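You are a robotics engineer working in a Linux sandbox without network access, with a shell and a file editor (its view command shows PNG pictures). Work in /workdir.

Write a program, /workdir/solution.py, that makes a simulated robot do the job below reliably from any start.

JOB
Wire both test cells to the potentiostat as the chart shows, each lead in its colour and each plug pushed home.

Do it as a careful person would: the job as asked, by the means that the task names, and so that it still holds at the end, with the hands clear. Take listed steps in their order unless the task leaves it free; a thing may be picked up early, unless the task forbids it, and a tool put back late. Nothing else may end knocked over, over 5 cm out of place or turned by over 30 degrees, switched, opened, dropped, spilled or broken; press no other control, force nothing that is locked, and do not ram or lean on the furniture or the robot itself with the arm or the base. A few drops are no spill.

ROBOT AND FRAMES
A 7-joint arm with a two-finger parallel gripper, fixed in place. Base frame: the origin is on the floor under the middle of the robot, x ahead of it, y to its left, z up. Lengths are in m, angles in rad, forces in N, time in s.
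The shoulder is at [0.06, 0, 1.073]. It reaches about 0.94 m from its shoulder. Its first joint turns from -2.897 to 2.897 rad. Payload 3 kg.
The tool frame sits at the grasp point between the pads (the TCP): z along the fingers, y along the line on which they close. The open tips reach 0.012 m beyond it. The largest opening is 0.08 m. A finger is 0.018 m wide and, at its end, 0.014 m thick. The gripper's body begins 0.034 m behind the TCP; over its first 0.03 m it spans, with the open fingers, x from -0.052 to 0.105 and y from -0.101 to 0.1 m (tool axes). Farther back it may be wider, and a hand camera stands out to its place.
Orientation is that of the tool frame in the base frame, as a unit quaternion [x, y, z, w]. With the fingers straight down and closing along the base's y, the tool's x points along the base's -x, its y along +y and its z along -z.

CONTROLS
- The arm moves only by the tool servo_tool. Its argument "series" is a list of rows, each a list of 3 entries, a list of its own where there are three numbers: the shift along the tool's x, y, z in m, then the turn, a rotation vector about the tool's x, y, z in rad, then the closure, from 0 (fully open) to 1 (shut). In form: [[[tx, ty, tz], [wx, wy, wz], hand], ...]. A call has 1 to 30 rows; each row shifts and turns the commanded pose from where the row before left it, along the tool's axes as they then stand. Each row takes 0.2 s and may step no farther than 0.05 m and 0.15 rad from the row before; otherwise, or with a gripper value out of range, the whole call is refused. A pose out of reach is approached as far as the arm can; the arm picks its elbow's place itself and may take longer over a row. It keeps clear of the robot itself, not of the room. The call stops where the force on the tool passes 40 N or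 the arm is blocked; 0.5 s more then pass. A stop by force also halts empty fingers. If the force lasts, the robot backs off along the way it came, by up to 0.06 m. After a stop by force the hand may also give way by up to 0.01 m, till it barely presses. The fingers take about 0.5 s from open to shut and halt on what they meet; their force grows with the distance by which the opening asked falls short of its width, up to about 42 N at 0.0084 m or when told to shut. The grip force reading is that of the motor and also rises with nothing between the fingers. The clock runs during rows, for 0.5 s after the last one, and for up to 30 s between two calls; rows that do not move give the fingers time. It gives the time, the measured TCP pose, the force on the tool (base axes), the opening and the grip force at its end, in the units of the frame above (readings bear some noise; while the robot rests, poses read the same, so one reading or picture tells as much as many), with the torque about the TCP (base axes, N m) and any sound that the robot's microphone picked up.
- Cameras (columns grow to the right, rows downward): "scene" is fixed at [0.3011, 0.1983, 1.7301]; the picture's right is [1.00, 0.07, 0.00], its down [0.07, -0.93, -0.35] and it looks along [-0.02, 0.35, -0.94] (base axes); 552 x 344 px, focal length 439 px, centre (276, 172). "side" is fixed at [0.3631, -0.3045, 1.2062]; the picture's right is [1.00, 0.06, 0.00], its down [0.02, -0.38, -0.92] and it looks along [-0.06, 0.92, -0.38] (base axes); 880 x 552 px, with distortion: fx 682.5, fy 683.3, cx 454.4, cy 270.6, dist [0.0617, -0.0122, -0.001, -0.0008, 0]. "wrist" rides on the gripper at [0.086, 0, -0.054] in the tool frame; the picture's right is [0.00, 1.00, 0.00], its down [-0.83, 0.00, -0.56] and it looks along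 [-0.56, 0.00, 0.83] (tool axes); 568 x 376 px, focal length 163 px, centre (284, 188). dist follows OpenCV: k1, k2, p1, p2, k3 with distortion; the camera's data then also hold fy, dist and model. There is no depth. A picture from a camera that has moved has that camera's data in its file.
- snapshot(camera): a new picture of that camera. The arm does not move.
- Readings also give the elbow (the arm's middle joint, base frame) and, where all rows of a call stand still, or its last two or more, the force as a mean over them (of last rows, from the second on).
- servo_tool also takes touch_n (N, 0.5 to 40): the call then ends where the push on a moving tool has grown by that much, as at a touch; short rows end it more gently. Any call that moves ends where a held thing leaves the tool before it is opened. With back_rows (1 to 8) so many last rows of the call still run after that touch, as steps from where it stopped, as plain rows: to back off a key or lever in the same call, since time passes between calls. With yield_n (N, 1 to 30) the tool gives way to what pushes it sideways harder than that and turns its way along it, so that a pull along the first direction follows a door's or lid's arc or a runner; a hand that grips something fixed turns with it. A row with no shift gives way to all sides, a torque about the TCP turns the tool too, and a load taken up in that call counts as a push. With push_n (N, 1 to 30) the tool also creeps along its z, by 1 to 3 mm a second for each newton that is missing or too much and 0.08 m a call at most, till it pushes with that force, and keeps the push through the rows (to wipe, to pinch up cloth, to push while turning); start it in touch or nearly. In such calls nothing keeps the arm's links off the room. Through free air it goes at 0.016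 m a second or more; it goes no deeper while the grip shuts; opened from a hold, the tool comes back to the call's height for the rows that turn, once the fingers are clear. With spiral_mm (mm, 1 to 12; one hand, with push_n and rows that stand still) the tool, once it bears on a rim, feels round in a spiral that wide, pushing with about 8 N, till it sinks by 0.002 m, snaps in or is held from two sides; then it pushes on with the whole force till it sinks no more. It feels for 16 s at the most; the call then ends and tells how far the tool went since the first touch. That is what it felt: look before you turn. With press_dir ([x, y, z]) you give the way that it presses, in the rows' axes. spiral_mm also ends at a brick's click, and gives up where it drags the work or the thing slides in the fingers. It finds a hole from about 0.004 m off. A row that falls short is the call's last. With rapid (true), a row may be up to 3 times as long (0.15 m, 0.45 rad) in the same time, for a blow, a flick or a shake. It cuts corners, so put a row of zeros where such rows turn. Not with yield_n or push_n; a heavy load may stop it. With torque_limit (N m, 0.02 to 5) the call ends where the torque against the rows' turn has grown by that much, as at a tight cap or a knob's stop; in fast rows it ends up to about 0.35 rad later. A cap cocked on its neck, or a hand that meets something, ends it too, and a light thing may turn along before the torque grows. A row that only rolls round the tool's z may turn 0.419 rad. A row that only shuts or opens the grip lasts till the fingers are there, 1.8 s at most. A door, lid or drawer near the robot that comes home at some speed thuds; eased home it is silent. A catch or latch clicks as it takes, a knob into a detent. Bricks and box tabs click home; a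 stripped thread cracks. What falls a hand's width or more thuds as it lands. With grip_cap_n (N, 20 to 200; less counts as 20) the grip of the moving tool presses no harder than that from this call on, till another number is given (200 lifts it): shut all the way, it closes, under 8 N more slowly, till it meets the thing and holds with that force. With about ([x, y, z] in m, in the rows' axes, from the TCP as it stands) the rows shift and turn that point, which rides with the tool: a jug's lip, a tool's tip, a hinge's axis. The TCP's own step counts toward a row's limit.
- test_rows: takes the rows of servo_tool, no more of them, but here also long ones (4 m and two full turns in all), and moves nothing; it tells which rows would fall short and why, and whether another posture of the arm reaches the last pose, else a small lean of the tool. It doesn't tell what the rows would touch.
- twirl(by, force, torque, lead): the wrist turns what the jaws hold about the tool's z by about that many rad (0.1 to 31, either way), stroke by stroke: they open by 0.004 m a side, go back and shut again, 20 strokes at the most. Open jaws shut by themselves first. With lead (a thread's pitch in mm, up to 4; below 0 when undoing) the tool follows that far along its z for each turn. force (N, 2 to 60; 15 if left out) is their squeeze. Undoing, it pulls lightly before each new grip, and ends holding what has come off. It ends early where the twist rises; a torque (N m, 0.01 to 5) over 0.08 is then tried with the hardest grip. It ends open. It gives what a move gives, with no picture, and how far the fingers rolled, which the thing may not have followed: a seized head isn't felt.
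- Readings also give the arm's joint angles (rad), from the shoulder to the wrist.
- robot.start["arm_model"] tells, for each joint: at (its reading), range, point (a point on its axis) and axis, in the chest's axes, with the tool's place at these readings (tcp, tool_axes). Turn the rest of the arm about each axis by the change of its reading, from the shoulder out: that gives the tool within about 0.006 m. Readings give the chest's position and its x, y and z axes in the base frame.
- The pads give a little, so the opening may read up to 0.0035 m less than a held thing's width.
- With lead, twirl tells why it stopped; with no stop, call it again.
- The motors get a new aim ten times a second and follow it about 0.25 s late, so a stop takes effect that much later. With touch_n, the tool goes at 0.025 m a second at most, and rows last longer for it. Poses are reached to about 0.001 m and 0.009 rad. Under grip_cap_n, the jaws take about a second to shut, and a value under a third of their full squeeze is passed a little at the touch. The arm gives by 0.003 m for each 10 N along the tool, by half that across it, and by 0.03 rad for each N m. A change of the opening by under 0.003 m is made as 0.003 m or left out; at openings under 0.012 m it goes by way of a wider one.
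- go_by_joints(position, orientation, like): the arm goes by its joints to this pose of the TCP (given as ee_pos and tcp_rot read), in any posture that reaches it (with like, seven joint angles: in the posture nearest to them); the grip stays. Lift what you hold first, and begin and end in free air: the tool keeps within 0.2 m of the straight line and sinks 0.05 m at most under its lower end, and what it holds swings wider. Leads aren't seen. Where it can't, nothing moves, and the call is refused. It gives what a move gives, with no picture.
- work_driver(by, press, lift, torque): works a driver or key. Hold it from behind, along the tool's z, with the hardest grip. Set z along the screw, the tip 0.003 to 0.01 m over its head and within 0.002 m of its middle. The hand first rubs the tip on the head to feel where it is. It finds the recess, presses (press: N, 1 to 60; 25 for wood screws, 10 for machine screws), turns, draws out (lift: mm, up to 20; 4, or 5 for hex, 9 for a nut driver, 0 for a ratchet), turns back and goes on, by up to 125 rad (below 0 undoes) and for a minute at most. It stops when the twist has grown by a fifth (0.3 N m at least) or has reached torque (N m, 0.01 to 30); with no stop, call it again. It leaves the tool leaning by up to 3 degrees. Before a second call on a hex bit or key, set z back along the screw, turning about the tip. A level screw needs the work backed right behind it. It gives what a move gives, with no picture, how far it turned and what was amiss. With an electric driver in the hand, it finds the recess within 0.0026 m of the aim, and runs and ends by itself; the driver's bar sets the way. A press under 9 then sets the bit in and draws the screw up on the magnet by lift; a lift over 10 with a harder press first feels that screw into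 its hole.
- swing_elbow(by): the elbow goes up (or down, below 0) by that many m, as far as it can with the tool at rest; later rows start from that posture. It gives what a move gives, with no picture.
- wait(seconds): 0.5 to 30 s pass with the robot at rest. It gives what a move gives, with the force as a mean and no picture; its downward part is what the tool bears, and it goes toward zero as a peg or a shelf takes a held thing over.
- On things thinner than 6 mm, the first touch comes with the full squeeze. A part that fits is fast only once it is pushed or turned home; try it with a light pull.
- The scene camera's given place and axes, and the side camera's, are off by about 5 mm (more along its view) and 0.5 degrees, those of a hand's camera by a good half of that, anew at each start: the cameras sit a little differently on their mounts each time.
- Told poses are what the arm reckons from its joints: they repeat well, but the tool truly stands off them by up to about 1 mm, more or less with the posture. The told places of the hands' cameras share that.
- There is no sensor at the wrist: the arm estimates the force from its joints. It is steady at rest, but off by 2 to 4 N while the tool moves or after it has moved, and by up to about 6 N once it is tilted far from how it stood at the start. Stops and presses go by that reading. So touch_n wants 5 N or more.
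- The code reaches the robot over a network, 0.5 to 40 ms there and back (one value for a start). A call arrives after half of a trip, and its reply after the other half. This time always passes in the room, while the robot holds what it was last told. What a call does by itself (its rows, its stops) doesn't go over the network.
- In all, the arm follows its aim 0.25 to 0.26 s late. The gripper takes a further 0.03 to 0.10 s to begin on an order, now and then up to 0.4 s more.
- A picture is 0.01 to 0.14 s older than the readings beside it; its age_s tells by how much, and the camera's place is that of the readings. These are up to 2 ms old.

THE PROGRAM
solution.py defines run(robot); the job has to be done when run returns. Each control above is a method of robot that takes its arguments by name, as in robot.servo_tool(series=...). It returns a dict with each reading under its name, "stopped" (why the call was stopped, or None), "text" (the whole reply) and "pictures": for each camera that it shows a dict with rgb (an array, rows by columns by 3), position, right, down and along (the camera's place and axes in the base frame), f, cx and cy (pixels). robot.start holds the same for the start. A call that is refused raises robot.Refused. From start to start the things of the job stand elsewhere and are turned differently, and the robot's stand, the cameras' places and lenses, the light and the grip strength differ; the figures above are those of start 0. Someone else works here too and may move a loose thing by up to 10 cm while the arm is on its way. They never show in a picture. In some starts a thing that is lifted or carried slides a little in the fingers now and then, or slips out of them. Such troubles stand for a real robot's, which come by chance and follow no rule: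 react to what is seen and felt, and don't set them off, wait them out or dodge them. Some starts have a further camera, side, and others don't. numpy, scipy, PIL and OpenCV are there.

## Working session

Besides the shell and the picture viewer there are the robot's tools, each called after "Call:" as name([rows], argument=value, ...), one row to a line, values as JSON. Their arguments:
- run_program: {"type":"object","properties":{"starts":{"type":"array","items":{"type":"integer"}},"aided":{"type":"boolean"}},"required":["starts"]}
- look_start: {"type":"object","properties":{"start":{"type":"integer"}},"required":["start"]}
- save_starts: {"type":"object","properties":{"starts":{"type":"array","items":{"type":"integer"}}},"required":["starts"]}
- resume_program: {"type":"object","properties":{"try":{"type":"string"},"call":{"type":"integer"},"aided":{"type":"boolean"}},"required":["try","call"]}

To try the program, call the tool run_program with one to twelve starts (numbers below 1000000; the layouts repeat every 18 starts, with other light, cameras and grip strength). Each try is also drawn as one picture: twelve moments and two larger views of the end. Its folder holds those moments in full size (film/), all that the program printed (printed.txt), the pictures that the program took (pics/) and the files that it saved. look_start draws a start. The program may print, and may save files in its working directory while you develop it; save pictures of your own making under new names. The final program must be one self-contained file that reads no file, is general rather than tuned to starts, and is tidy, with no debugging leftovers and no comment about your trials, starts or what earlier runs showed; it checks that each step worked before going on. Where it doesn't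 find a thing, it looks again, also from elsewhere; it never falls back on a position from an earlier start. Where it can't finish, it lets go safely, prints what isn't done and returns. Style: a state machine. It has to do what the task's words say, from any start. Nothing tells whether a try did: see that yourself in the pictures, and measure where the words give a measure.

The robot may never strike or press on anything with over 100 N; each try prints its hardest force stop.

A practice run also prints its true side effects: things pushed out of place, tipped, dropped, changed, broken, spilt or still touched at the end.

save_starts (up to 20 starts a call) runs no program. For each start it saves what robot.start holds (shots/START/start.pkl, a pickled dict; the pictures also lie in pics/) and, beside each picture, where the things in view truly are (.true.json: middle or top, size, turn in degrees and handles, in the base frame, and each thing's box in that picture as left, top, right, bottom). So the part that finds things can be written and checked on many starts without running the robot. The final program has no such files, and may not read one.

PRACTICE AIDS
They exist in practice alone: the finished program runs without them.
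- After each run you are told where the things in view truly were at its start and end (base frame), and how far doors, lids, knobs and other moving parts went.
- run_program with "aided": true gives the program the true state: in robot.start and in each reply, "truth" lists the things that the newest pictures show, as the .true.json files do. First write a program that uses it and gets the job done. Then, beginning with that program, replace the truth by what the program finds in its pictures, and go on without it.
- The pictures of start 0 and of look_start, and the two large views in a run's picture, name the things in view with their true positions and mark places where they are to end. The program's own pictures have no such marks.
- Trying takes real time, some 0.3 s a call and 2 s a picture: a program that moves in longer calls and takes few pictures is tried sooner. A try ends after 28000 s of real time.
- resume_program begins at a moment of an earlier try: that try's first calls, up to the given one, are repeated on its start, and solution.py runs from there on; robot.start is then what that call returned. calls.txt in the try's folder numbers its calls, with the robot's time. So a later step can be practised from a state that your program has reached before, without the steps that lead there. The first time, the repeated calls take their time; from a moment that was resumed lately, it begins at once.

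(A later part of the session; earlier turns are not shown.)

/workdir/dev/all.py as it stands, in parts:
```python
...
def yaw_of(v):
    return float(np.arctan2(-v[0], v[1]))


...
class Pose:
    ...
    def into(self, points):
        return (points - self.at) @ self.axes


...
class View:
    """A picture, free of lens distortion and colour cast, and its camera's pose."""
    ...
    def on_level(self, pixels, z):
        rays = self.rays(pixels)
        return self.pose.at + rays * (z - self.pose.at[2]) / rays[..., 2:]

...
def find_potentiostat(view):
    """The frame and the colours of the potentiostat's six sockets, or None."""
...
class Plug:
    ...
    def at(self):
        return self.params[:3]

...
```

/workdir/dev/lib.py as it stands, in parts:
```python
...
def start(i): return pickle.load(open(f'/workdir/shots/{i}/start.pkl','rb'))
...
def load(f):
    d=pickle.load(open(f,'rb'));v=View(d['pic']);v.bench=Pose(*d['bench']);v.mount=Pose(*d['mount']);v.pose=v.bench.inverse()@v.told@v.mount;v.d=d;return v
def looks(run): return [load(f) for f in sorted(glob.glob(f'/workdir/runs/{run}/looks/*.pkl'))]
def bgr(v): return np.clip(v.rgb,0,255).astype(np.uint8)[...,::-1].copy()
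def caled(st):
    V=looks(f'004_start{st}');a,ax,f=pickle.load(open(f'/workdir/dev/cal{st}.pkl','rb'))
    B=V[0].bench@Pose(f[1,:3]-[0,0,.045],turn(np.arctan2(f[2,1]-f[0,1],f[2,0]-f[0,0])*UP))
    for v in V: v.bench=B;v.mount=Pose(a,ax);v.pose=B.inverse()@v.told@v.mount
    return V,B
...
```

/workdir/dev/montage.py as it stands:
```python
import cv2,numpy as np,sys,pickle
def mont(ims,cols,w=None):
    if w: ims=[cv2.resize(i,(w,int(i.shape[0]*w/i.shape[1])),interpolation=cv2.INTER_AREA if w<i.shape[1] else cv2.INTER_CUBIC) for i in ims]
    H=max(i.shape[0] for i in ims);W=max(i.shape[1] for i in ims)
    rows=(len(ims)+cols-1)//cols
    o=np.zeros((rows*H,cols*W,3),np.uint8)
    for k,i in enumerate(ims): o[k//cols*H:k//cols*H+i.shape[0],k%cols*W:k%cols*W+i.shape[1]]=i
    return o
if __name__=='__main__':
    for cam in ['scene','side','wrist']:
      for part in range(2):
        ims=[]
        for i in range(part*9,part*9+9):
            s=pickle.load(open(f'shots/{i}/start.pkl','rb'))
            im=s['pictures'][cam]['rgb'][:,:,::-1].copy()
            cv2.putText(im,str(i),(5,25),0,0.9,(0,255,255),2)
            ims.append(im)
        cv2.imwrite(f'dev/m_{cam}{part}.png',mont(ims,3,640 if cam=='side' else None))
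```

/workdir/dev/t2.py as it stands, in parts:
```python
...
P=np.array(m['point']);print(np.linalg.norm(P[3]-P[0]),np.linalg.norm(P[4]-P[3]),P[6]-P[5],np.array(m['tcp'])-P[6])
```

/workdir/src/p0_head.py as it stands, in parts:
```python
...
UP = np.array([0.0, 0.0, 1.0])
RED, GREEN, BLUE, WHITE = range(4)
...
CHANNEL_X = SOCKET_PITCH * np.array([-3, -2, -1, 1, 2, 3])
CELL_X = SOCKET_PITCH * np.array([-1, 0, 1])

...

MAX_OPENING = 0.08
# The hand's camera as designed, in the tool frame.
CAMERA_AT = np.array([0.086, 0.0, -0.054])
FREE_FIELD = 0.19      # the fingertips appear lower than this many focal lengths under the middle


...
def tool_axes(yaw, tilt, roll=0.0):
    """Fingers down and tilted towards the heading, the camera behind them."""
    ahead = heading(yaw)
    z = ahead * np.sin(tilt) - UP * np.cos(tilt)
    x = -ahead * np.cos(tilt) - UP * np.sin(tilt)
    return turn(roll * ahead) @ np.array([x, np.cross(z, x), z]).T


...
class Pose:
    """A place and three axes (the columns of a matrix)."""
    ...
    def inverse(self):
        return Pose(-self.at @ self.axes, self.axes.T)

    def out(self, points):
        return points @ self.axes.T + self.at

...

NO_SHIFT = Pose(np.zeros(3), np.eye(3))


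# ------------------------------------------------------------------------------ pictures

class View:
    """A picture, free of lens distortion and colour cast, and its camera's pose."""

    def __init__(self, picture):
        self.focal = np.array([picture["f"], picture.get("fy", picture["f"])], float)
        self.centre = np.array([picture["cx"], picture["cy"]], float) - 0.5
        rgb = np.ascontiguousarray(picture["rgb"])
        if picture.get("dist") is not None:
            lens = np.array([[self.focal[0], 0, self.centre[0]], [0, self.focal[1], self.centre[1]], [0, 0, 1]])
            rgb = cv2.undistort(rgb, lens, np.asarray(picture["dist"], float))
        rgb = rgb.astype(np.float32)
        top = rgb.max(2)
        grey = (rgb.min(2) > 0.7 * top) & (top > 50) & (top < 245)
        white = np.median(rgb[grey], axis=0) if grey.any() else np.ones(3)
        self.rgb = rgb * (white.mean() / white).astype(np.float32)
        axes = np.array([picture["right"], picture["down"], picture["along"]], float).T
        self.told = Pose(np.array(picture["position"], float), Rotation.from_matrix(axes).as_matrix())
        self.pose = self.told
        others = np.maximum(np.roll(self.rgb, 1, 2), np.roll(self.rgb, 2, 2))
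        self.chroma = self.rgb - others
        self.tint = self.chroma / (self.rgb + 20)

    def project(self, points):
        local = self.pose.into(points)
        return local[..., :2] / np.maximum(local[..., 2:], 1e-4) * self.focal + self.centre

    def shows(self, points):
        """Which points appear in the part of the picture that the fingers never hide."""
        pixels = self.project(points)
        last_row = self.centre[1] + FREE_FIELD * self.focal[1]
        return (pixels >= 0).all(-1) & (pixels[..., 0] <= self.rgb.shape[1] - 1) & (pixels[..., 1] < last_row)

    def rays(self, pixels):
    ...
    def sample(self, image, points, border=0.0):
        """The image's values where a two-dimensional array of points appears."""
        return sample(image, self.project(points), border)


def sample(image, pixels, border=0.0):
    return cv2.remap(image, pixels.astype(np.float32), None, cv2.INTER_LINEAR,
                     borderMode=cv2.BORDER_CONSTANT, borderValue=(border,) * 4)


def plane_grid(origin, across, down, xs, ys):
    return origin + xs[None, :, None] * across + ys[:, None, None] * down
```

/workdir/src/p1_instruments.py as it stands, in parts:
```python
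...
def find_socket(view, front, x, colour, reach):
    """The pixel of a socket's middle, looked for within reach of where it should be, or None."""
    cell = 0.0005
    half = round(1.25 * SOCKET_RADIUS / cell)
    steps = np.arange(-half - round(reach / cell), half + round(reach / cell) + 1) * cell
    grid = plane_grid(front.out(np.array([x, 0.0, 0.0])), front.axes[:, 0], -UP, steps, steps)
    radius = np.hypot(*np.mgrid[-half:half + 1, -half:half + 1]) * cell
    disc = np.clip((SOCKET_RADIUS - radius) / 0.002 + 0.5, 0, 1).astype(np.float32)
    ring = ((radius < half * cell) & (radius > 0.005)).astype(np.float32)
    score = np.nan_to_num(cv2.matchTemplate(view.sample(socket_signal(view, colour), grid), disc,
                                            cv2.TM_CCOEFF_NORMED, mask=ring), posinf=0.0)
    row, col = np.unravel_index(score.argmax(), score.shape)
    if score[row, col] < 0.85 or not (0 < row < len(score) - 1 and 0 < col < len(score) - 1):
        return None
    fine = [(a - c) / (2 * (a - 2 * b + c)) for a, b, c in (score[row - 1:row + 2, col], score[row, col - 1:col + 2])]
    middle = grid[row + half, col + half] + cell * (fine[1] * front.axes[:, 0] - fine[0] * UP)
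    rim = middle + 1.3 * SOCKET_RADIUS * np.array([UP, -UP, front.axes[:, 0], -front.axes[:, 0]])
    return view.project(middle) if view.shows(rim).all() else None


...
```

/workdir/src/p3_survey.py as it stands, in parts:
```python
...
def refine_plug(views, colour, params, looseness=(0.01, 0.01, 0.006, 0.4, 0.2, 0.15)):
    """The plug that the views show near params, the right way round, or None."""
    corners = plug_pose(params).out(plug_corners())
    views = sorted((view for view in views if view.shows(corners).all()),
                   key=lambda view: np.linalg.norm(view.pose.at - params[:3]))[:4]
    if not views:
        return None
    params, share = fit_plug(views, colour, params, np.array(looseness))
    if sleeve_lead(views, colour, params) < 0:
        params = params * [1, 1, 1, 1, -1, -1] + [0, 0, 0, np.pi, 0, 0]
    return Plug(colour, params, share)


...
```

View /workdir/dev/a.png

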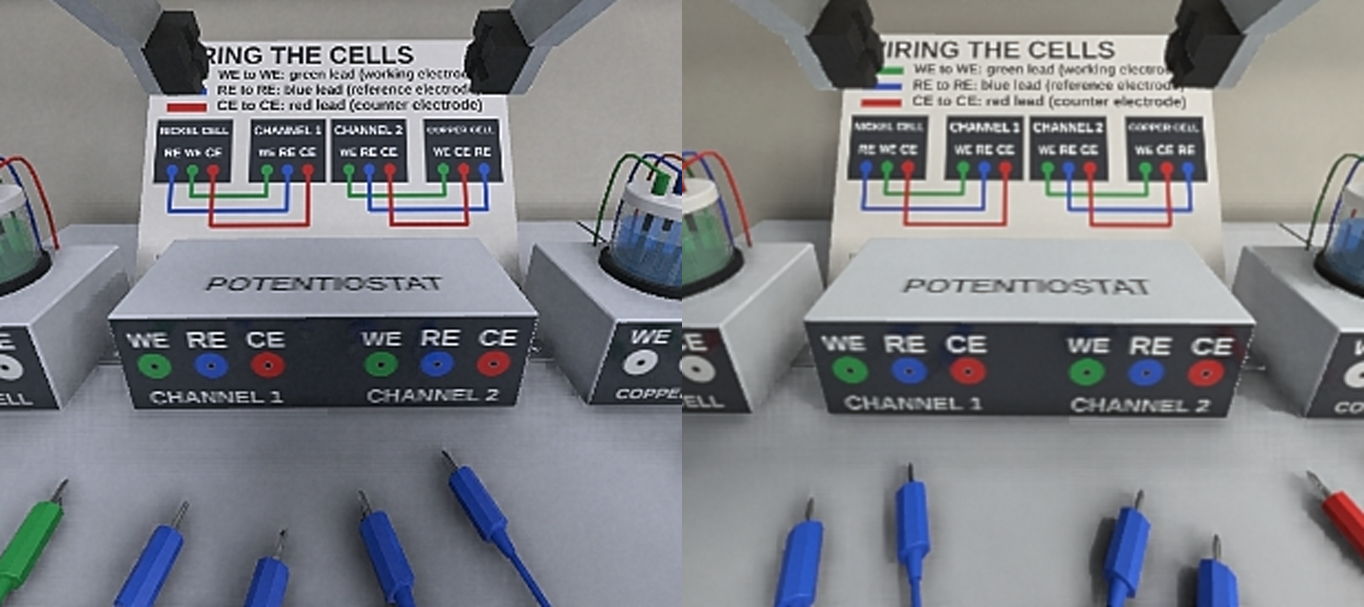

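```bash
cd /workdir/dev; ls ../runs/003_start0 ../runs/003_start0/pics; cat e2.py; cat > t7.py <<'E'
from lib import *
V,B=caled(0)
a=bgr(V[12])
fs=sorted(glob.glob('/workdir/runs/003_start0/pics/*wrist.png'))
print(fs)
ims=[cv2.imread(f) for f in fs]
cv2.imwrite('a.png',np.hstack([a,ims[len(ims)//2]]))
E
python t7.py
```

```text
../runs/003_start0:
calls.txt
film
film.png
log.pkl
pics
printed.txt
solution.py

../runs/003_start0/pics:
000_scene.json
000_scene.png
000_side.json
000_side.png
000_wrist.json
000_wrist.png
005_wrist.json
005_wrist.png
006_side.json
006_side.png
011_wrist.json
011_wrist.png
012_side.json
012_side.png
014_wrist.json
014_wrist.png
015_side.json
015_side.png
023_wrist.json
023_wrist.png
025_wrist.json
025_wrist.png
027_wrist.json
027_wrist.png
028_side.json
028_side.png
030_wrist.json
030_wrist.png
032_wrist.json
032_wrist.png
033_side.json
033_side.png
036_wrist.json
036_wrist.png
037_side.json
037_side.png
039_wrist.json
039_wrist.png
040_side.json
040_side.png
043_wrist.json
043_wrist.png
044_side.json
044_side.png
047_wrist.json
047_wrist.png
048_side.json
048_side.png
050_wrist.json
050_wrist.png
051_side.json
051_side.png
def run(robot):
    a=Arm(robot)
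    u=np.array([np.cos(np.radians(-44.6)),np.sin(np.radians(-44.6)),0]);n=np.cross(UP,u)
    o=np.array([0.4355,0.5925,0.735])
    P=lambda x,y,z:o+x*u+y*n+z*UP
    a.move(P(0,-0.1,0.25),toolR(n,0))
    # look at the fine print
    a.move(P(0,-0.05,0.25),toolR(u,0))
    a.move(P(0.05,0.02,0.2),toolR(u,0)@Rot.from_rotvec([0.5,0,0]).as_matrix());a.snap('wrist','fp');a.snap('side','fp')
    a.move(P(0,-0.05,0.25),toolR(u,0))
    a.move(P(0,-0.05,0.22),toolR(-n,0));
    a.move(P(0,0.03,0.13),toolR(-n,-0.6));a.snap('wrist','fp');a.snap('side','fp')
    a.move(P(0,0.06,0.115),toolR(-n,-0.7));a.snap('wrist','fp');a.snap('side','fp')
    a.move(P(0,-0.05,0.22),toolR(-n,0));
    a.move(P(0,-0.05,0.25),toolR(u,0))
    a.move(P(0,-0.1,0.2),toolR(n,0))
    c=np.array([0.222,0.69,0.743]);d=np.array([np.cos(np.radians(46)),np.sin(np.radians(46)),0])
    th=0.25
    R=toolR(d,th)
    a.jaw(0.036)
    g=c-0.006*d;g[2]=0.735+0.0155
    a.move(g+0.05*UP,R);a.snap('wrist','pre')
    a.move(g+0.02*UP,R);a.snap('wrist','pre')
    a.move(g,R,touch_n=8);a.snap('wrist','pre');a.snap('side','pre')
    a.jaw(0);print(a.last['text']);a.snap('wrist','held')
    a.move(g+0.06*UP,R);a.snap('wrist','held');r=a.snap('side','held');print(r['truth'])
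    R=toolR(n,th)
    a.move(P(-0.265,-0.05,0.0495),R);a.snap('wrist','front');r=a.snap('side','front');print(r['truth'])
    a.move(P(-0.265,-0.015,0.0495),R,touch_n=8);print(a.last['text']);a.snap('wrist','touch');r=a.snap('side','touch');print(r['truth'])
    a.servo([[[0,0,0],[0,0,0],1]]*5,push_n=25,spiral_mm=4,press_dir=(a.R.T@n).tolist());print(a.last['text']);a.snap('wrist','in');r=a.snap('side','in');print(r['truth'])
    a.jaw(0.028)
    a.move(a.p+0.06*UP-0.02*n);a.snap('wrist','out');r=a.snap('side','out');print(r['truth'])
    a.move(P(-0.2,-0.15,0.2),toolR(n,0));a.snap('wrist','out');r=a.snap('side','out');print(r['truth'])
    a.save()
['/workdir/runs/003_start0/pics/000_wrist.png', '/workdir/runs/003_start0/pics/005_wrist.png', '/workdir/runs/003_start0/pics/011_wrist.png', '/workdir/runs/003_start0/pics/014_wrist.png', '/workdir/runs/003_start0/pics/023_wrist.png', '/workdir/runs/003_start0/pics/025_wrist.png', '/workdir/runs/003_start0/pics/027_wrist.png', '/workdir/runs/003_start0/pics/030_wrist.png', '/workdir/runs/003_start0/pics/032_wrist.png', '/workdir/runs/003_start0/pics/036_wrist.png', '/workdir/runs/003_start0/pics/039_wrist.png', '/workdir/runs/003_start0/pics/043_wrist.png', '/workdir/runs/003_start0/pics/047_wrist.png', '/workdir/runs/003_start0/pics/050_wrist.png']
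```

View /workdir/dev/a.png

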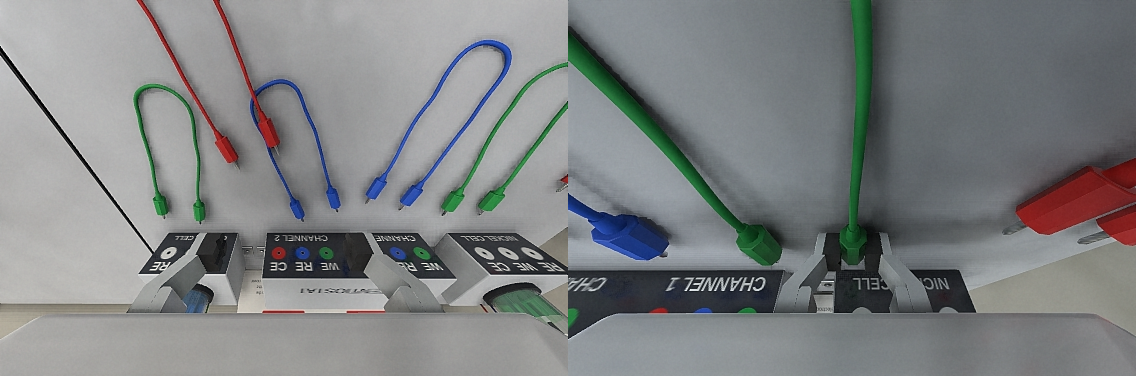

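```bash
cd /workdir/dev; cat t2.py | head -20; cat > t7.py <<'E'
from lib import *
for i in range(18):
    s=start(i);P=s['pictures'];v=View(P['scene'])
    rs={k:find_potentiostat(View(p)) for k,p in P.items()}
    ok=[k for k,r in rs.items() if r]
    aim=v.on_level(v.centre,0.735)
    ee=np.array(s['ee_pos']);R=Rotation.from_quat(s['tcp_rot']).as_matrix()
    sh=np.array([.06,0,1.073])
    t=f"{i} {ok} side={'side' in P} ee {ee} hy {np.degrees(yaw_of(-R[:,0])):.0f} eeb {np.degrees(yaw_of(ee-sh)):.0f} aimb {np.degrees(yaw_of(aim-sh)):.0f} r {np.linalg.norm((aim-sh)[:2]):.2f}"
    if ok:
        f=rs[ok[-1]][0];t+=f" potb {np.degrees(yaw_of(f.at-sh)):.0f} z {[round(rs[k][0].at[2],3) for k in ok]} aim {f.into(aim)[:2]} ee {f.into(ee)[:2]}"
    print(t)
E
python t7.py
```

```text
from lib import *
import json
for i in range(18):
    s=start(i);rs=[find_potentiostat(View(s['pictures'][c])) for c in ['wrist','side','scene']];rs=[r for r in rs if r]
    m=s['arm_model'];S=np.array(s['chest position'])+np.array(m['point'][0])
    if not rs: print(i,S,'-');continue
    B=Pose(np.mean([r[0].at for r in rs],0)*[1,1,0]+[0,0,.735],rs[0][0].axes)
    Sb=B.into(S)
    def dist(p,yaw,th,roll=0):
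        z=tool_axes(yaw,th,roll)[:,2];D=Sb-p;al=-D@z;pe=np.linalg.norm(D+al*z)
        return np.hypot(al-.207,pe-.088)
    p=np.array([-.305,-.017,.052])
    t=json.load(open(f'../shots/{i}/pics/000_scene.true.json'))['things']+json.load(open(f'../shots/{i}/pics/000_wrist.true.json'))['things']
    pl=[(B.into(np.array(x['centre'])),np.radians(x['yaw'])-yaw_of(B.axes[:,1])) for x in t if x['name']=='red plug']
    q,y=min(pl,key=lambda a:a[0][0]);q[2]=.015
    print(i,S,Sb,'sock',np.array([dist(p,0,a,b) for a,b in [(.25,0),(.4,0),(.4,.15),(.4,.3)]]),'plug',q[:2],round(np.degrees(y)),np.array([dist(q,y,a,b) for a,b in [(.25,0),(.4,0),(.25,.2)]]))
P=np.array(m['point']);print(np.linalg.norm(P[3]-P[0]),np.linalg.norm(P[4]-P[3]),P[6]-P[5],np.array(m['tcp'])-P[6])
0 ['side'] side=True ee [0.0645 0.3696 1.029 ] hy -90 eeb -1 aimb -21 r 0.61 potb -33 z [np.float64(0.782)] aim [-0.1024 -0.1237] ee [-0.1111 -0.4132]
1 ['scene', 'wrist'] side=True ee [0.2143 0.3901 1.0384] hy -90 eeb -22 aimb -38 r 0.58 potb -49 z [np.float64(0.77), np.float64(0.782)] aim [-0.1115 -0.101 ] ee [-0.2085 -0.2957]
2 ['scene', 'side'] side=True ee [0.4915 0.2434 1.1135] hy -90 eeb -61 aimb -17 r 0.73 potb -32 z [np.float64(0.786), np.float64(0.784)] aim [-0.187  -0.0323] ee [ 0.2932 -0.2044]
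3 [] side=True ee [0.1581 0.4357 1.1007] hy -90 eeb -13 aimb -57 r 0.52
4 ['scene', 'wrist', 'side'] side=True ee [0.0165 0.5267 1.0596] hy -90 eeb 5 aimb -42 r 0.70 potb -27 z [np.float64(0.793), np.float64(0.779), np.float64(0.776)] aim [0.1736 0.0658] ee [-0.1936 -0.2912]
5 ['scene', 'wrist'] side=True ee [0.1748 0.4281 1.0737] hy -90 eeb -15 aimb -49 r 0.62 potb -31 z [np.float64(0.792), np.float64(0.782)] aim [ 0.1969 -0.0133] ee [-0.0658 -0.2426]
6 ['scene', 'wrist', 'side'] side=True ee [0.0908 0.416  1.0349] hy -90 eeb -4 aimb -47 r 0.61 potb -61 z [np.float64(0.786), np.float64(0.776), np.float64(0.781)] aim [-0.1009 -0.1186] ee [-0.1034 -0.535 ]
7 ['wrist', 'side'] side=True ee [0.4345 0.2159 1.056 ] hy -90 eeb -60 aimb -59 r 0.55 potb -62 z [np.float64(0.78), np.float64(0.777)] aim [ 0.0333 -0.1408] ee [ 0.1038 -0.2413]
8 ['scene', 'wrist', 'side'] side=True ee [0.3062 0.4681 1.0925] hy -90 eeb -28 aimb -53 r 0.63 potb -60 z [np.float64(0.78), np.float64(0.782), np.float64(0.786)] aim [-0.0665 -0.058 ] ee [-0.1511 -0.3136]
9 ['scene', 'side'] side=True ee [ 0.351  -0.4194  1.0225] hy -90 eeb -145 aimb -122 r 0.50 potb -114 z [np.float64(0.78), np.float64(0.772)] aim [ 0.1173 -0.1078] ee [ 0.3171 -0.0887]
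10 [] side=True ee [-0.188   0.4588  1.0439] hy -90 eeb 28 aimb -20 r 0.51
11 ['scene', 'side'] side=True ee [-0.0578  0.3821  1.0319] hy -90 eeb 17 aimb -40 r 0.57 potb -25 z [np.float64(0.775), np.float64(0.783)] aim [ 0.1633 -0.0104] ee [-0.145  -0.3883]
12 [] side=True ee [0.2729 0.4704 1.0885] hy -90 eeb -24 aimb -55 r 0.59
13 ['wrist', 'side'] side=True ee [-0.1776  0.451   1.0736] hy -90 eeb 28 aimb -7 r 0.59 potb -21 z [np.float64(0.786), np.float64(0.773)] aim [-0.1072 -0.1234] ee [-0.2262 -0.4388]
14 ['scene', 'wrist'] side=True ee [0.47   0.1866 1.1101] hy -90 eeb -66 aimb -84 r 0.62 potb -65 z [np.float64(0.795), np.float64(0.782)] aim [0.1962 0.0492] ee [ 0.0765 -0.1574]
15 ['scene', 'wrist', 'side'] side=True ee [0.0045 0.5443 1.0528] hy -90 eeb 6 aimb -31 r 0.59 potb -27 z [np.float64(0.78), np.float64(0.786), np.float64(0.776)] aim [ 0.0602 -0.0663] ee [-0.2194 -0.2898]
16 ['scene', 'wrist', 'side'] side=True ee [0.0273 0.4469 1.0166] hy -90 eeb 4 aimb -43 r 0.51 potb -25 z [np.float64(0.776), np.float64(0.78), np.float64(0.775)] aim [ 0.1938 -0.0711] ee [-0.1314 -0.2895]
17 ['scene', 'wrist', 'side'] side=True ee [0.1511 0.4608 1.0288] hy -90 eeb -11 aimb -6 r 0.68 potb -22 z [np.float64(0.785), np.float64(0.784), np.float64(0.773)] aim [-0.1718 -0.0566] ee [-0.0078 -0.193 ]
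```

```bash
cd /workdir/dev; cat > t7.py <<'E'
from lib import *
ims=[cv2.resize(cv2.imread(f'/workdir/runs/003_start0/pics/{n:03d}_wrist.png')[195:295,244:324],None,fx=4,fy=4,interpolation=cv2.INTER_CUBIC) for n in (30,32,36,39,43)]
cv2.imwrite('a.png',np.hstack(ims))
E
python t7.py; cat ../runs/003_start0/calls.txt | sed -n 26,48p | cut -c1-200
```

```text
26 28.1 s snapshot
27 29.2 s servo_tool
28 29.2 s snapshot
29 29.3 s snapshot
30 30.2 s servo_tool
31 30.3 s snapshot
32 30.3 s snapshot
33 31.9 s servo_tool
34 31.9 s snapshot
35 32.0 s snapshot
36 37.8 s servo_tool
37 37.9 s snapshot
38 37.9 s snapshot
39 38.9 s servo_tool
40 39.8 s servo_tool
41 39.8 s snapshot
42 39.9 s snapshot
43 41.2 s servo_tool
44 41.3 s snapshot
45 41.3 s snapshot
```

View /workdir/dev/a.png

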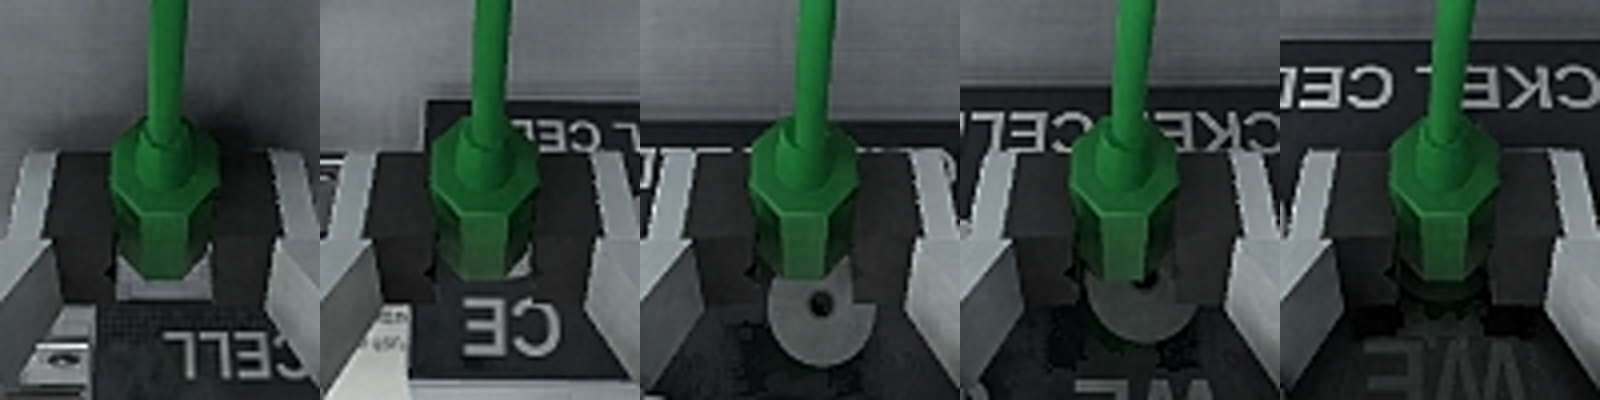

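```bash
cd /workdir; cp -r src src_old; python - <<'E'
import re
p='src/p0_head.py';s=open(p).read()
s=s.replace('''MAX_OPENING = 0.08
# The hand's camera as designed, in the tool frame.
CAMERA_AT = np.array([0.086, 0.0, -0.054])
FREE_FIELD = 0.19      # the fingertips appear lower than this many focal lengths under the middle
''','''# The hand (m): its parts as boxes in the tool frame, each as its lowest and highest corner.
MAX_OPENING = 0.08
FINGERTIP = np.array([[-0.009, 0.0, -0.01], [0.009, 0.0145, 0.012]])
FINGER_ROOT = np.array([[-0.011, 0.0, -0.036], [0.011, 0.028, -0.01]])
PALM = np.array([[-0.02, -0.102, -0.06], [0.02, 0.102, -0.034]])
WRIST = np.array([[-0.032, -0.102, -0.12], [0.032, 0.102, -0.06]])
CONNECTOR = np.array([[-0.052, -0.016, -0.085], [-0.02, 0.016, -0.043]])
CAMERA = np.array([[0.075, -0.014, -0.085], [0.112, 0.014, -0.046]])
''')
s=s.replace('''NO_SHIFT = Pose(np.zeros(3), np.eye(3))
''','''NO_SHIFT = Pose(np.zeros(3), np.eye(3))


def tool_pose(x, y, z, yaw=0.0, tilt=0.0, roll=0.0):
    return Pose(np.array([x, y, z], float), tool_axes(yaw, tilt, roll))


def both_fingers(part, opening):
    return [(part + [0, opening / 2, 0]) * [1, side, 1] for side in (-1, 1)]
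''')
s=s.replace('''        self.tint = self.chroma / (self.rgb + 20)
''','''        self.tint = self.chroma / (self.rgb + 20)
        self.free = np.ones(rgb.shape[:2], np.float32)

    def hide(self, tool, opening):
        """Marks the part of the picture that the hand covers."""
        for box in [PALM, *both_fingers(FINGERTIP, opening), *both_fingers(FINGER_ROOT, opening)]:
            corners = self.project(tool.out(np.array(list(itertools.product(*box.T)))))
            cv2.fillConvexPoly(self.free, cv2.convexHull(corners.astype(np.int32)), 0)
        self.free = cv2.erode(self.free, np.ones((13, 13)))
''')
s=s.replace('''        """Which points appear in the part of the picture that the fingers never hide."""
        pixels = self.project(points)
        last_row = self.centre[1] + FREE_FIELD * self.focal[1]
        return (pixels >= 0).all(-1) & (pixels[..., 0] <= self.rgb.shape[1] - 1) & (pixels[..., 1] < last_row)
''','''        """Whether all points appear in the part of the picture that the hand leaves free."""
        return self.sample(self.free, points[None]).min() > 0.99
''')
open(p,'w').write(s)
p='src/p1_instruments.py';s=open(p).read()
s=s.replace("view.shows(rim).all()","view.shows(rim)")
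open(p,'w').write(s)
p='src/p3_survey.py';s=open(p).read()
s=s.replace("view.shows(corners).all()","view.shows(corners)")
open(p,'w').write(s)
p='dev/lib.py';s=open(p).read()
s=s.replace("v.d=d;return v","v.d=d;v.tool=v.bench.inverse()@Pose(np.array(d['reply']['ee_pos']),Rotation.from_quat(d['reply']['tcp_rot']).as_matrix());v.hide(v.tool,d['reply']['finger_gap']);return v")
open(p,'w').write(s)
E
cd dev; cat > t7.py <<'E'
from lib import *
ims=[]
for st in (0,2,4,7):
    V,B=caled(st);v=V[1]
    im=bgr(v);im[v.free<.5,2]=200;ims.append(im[150:])
cv2.imwrite('a.png',np.vstack([np.hstack(ims[:2]),np.hstack(ims[2:])]))
E
python t7.py
```

```text
(no output)
```

View /workdir/dev/a.png

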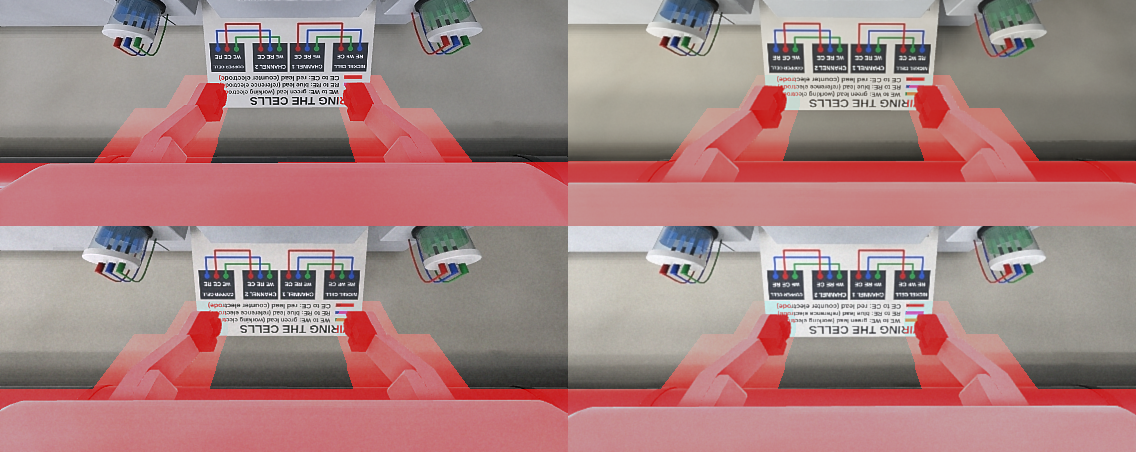

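```bash
cd /workdir; cat >> src/p1_instruments.py <<'E'

def read_chart(view):
    """The chart's wires, each as its colour and the numbers (from the left) of its two sockets, or None.

    A level line through the chart's dots crosses twelve patches of colour. The wires run below it.
    """
    xs, zs = np.arange(-0.2, 0.2, 0.001), np.arange(0.24, 0.09, -0.001)
    tint = view.sample(view.tint, plane_grid(np.array([0.0, CHART_Y, 0.0]), np.eye(3)[0], UP, xs, zs))
    paint = np.where(tint.max(2) > 0.14, tint.argmax(2), -1)
    lines = []
    for row, line in enumerate(paint):
        patches = [(colour, list(columns)) for colour, columns in itertools.groupby(range(len(xs)), line.__getitem__)]
        patches = [(colour, columns) for colour, columns in patches if colour >= 0 and 2 <= len(columns) <= 18]
        if sorted(colour for colour, _ in patches) == sorted([RED, GREEN, BLUE] * 4):
            lines.append((sum(len(columns) for _, columns in patches), row, patches))
    if not lines:
        return None
    _, row, dots = max(lines)
    wires = []
    for colour in range(3):
        own = [k for k, dot in enumerate(dots) if dot[0] == colour]
        drawn = (paint[row:] == colour).any(0)
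        left, middle, right = (drawn[dots[a][1][-1]:dots[b][1][0]].mean() > 0.6 for a, b in zip(own, own[1:]))
        if not (left and right):
            return None
        wires += [(colour, own[a], own[b]) for a, b in (((0, 2), (1, 3)) if middle else ((0, 1), (2, 3)))]
    return wires
E
sed -i 's/^CELL_X = SOCKET_PITCH \* np.array(\[-1, 0, 1\])/&\nCHART_Y = 0.17/' src/p0_head.py
cd dev; cat > t7.py <<'E'
from lib import *
for st in (0,2,4,7):
    V,B=caled(st);print(read_chart(V[1]));print('   ',read_chart(V[0]))
E
python t7.py
```

```text
None
    None
None
    None
None
    None
None
    None
```

```bash
cd /workdir/dev; cat > t7.py <<'E'
from lib import *
ims=[]
for st in (0,2,4,7):
    V,B=caled(st);view=V[1]
    xs, zs = np.arange(-0.25, 0.25, 0.001), np.arange(0.26, 0.05, -0.001)
    g=plane_grid(np.array([0.0, CHART_Y, 0.0]), np.eye(3)[0], UP, xs, zs)
    tint = view.sample(view.tint, g)
    im=np.clip(view.sample(view.rgb,g),0,255).astype(np.uint8)[...,::-1]
    ims.append(np.hstack([im,((tint>.14)*255).astype(np.uint8)[...,::-1]]))
cv2.imwrite('a.png',np.vstack(ims))
E
python t7.py
```

```text
(no output)
```

View /workdir/dev/a.png

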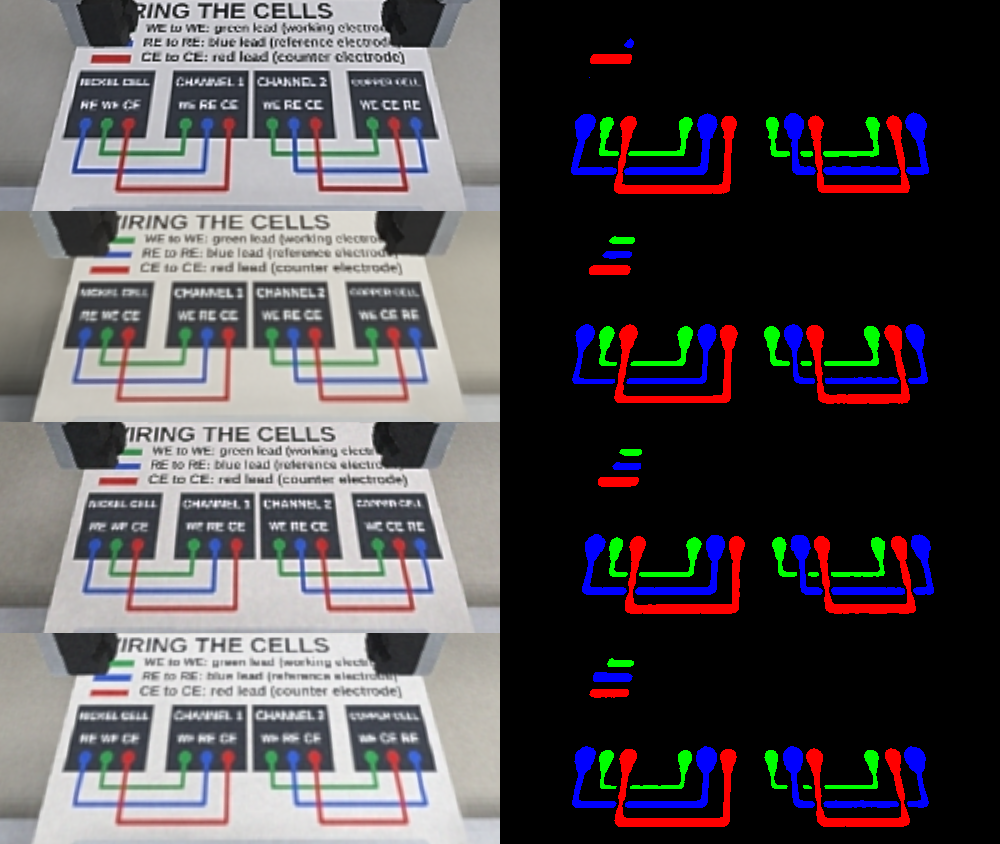

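```bash
cd /workdir; sed -i 's/np.arange(-0.2, 0.2, 0.001), np.arange(0.24, 0.09, -0.001)/np.arange(-0.22, 0.22, 0.001), np.arange(0.2, 0.05, -0.001)/; s/2 <= len(columns) <= 18/3 <= len(columns) <= 25/' src/p1_instruments.py
cd dev; cat > t7.py <<'E'
from lib import *
for st in (0,2,4,7):
    V,B=caled(st);print(read_chart(V[1]));print('   ',read_chart(V[0]))
E
python t7.py; cat t3.py
```

```text
[(0, 2, 5), (0, 8, 10), (1, 1, 3), (1, 6, 9), (2, 0, 4), (2, 7, 11)]
    [(0, 2, 5), (0, 8, 10), (1, 1, 3), (1, 6, 9), (2, 0, 4), (2, 7, 11)]
[(0, 2, 5), (0, 8, 10), (1, 1, 3), (1, 6, 9), (2, 0, 4), (2, 7, 11)]
    [(0, 2, 5), (0, 8, 10), (1, 1, 3), (1, 6, 9), (2, 0, 4), (2, 7, 11)]
[(0, 2, 5), (0, 8, 10), (1, 1, 3), (1, 6, 9), (2, 0, 4), (2, 7, 11)]
    [(0, 2, 5), (0, 8, 10), (1, 1, 3), (1, 6, 9), (2, 0, 4), (2, 7, 11)]
[(0, 2, 5), (0, 8, 10), (1, 1, 3), (1, 6, 9), (2, 0, 4), (2, 7, 11)]
    [(0, 2, 5), (0, 8, 10), (1, 1, 3), (1, 6, 9), (2, 0, 4), (2, 7, 11)]
from lib import *
import time
for st in [0,2,4,7]:
    V=looks(f'004_start{st}');B=V[0].bench
    r=find_potentiostat(V[0]);print(st,r[0].at,r[1],find_cells(V[0]))
    c=find_cells(V[0])
    rows=[[(x,WHITE) for x in CELL_X],list(zip(CHANNEL_X,r[1])),[(x,WHITE) for x in CELL_X]]
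    t=time.time()
    for sub in (V[2:10],V):
        m,f,ok=calibrate(sub,B,NO_SHIFT,[[c[0],0,.045,0],[0,0,.045,0],[c[1],0,.045,0]],rows)
        print(ok,time.time()-t,B.out(f[1,:3]))
    pickle.dump((m.at,m.axes,f),open(f'cal{st}.pkl','wb'))
cv2.imwrite('a.png',mont([bgr(v)[:260] for v in V],4,480))
```

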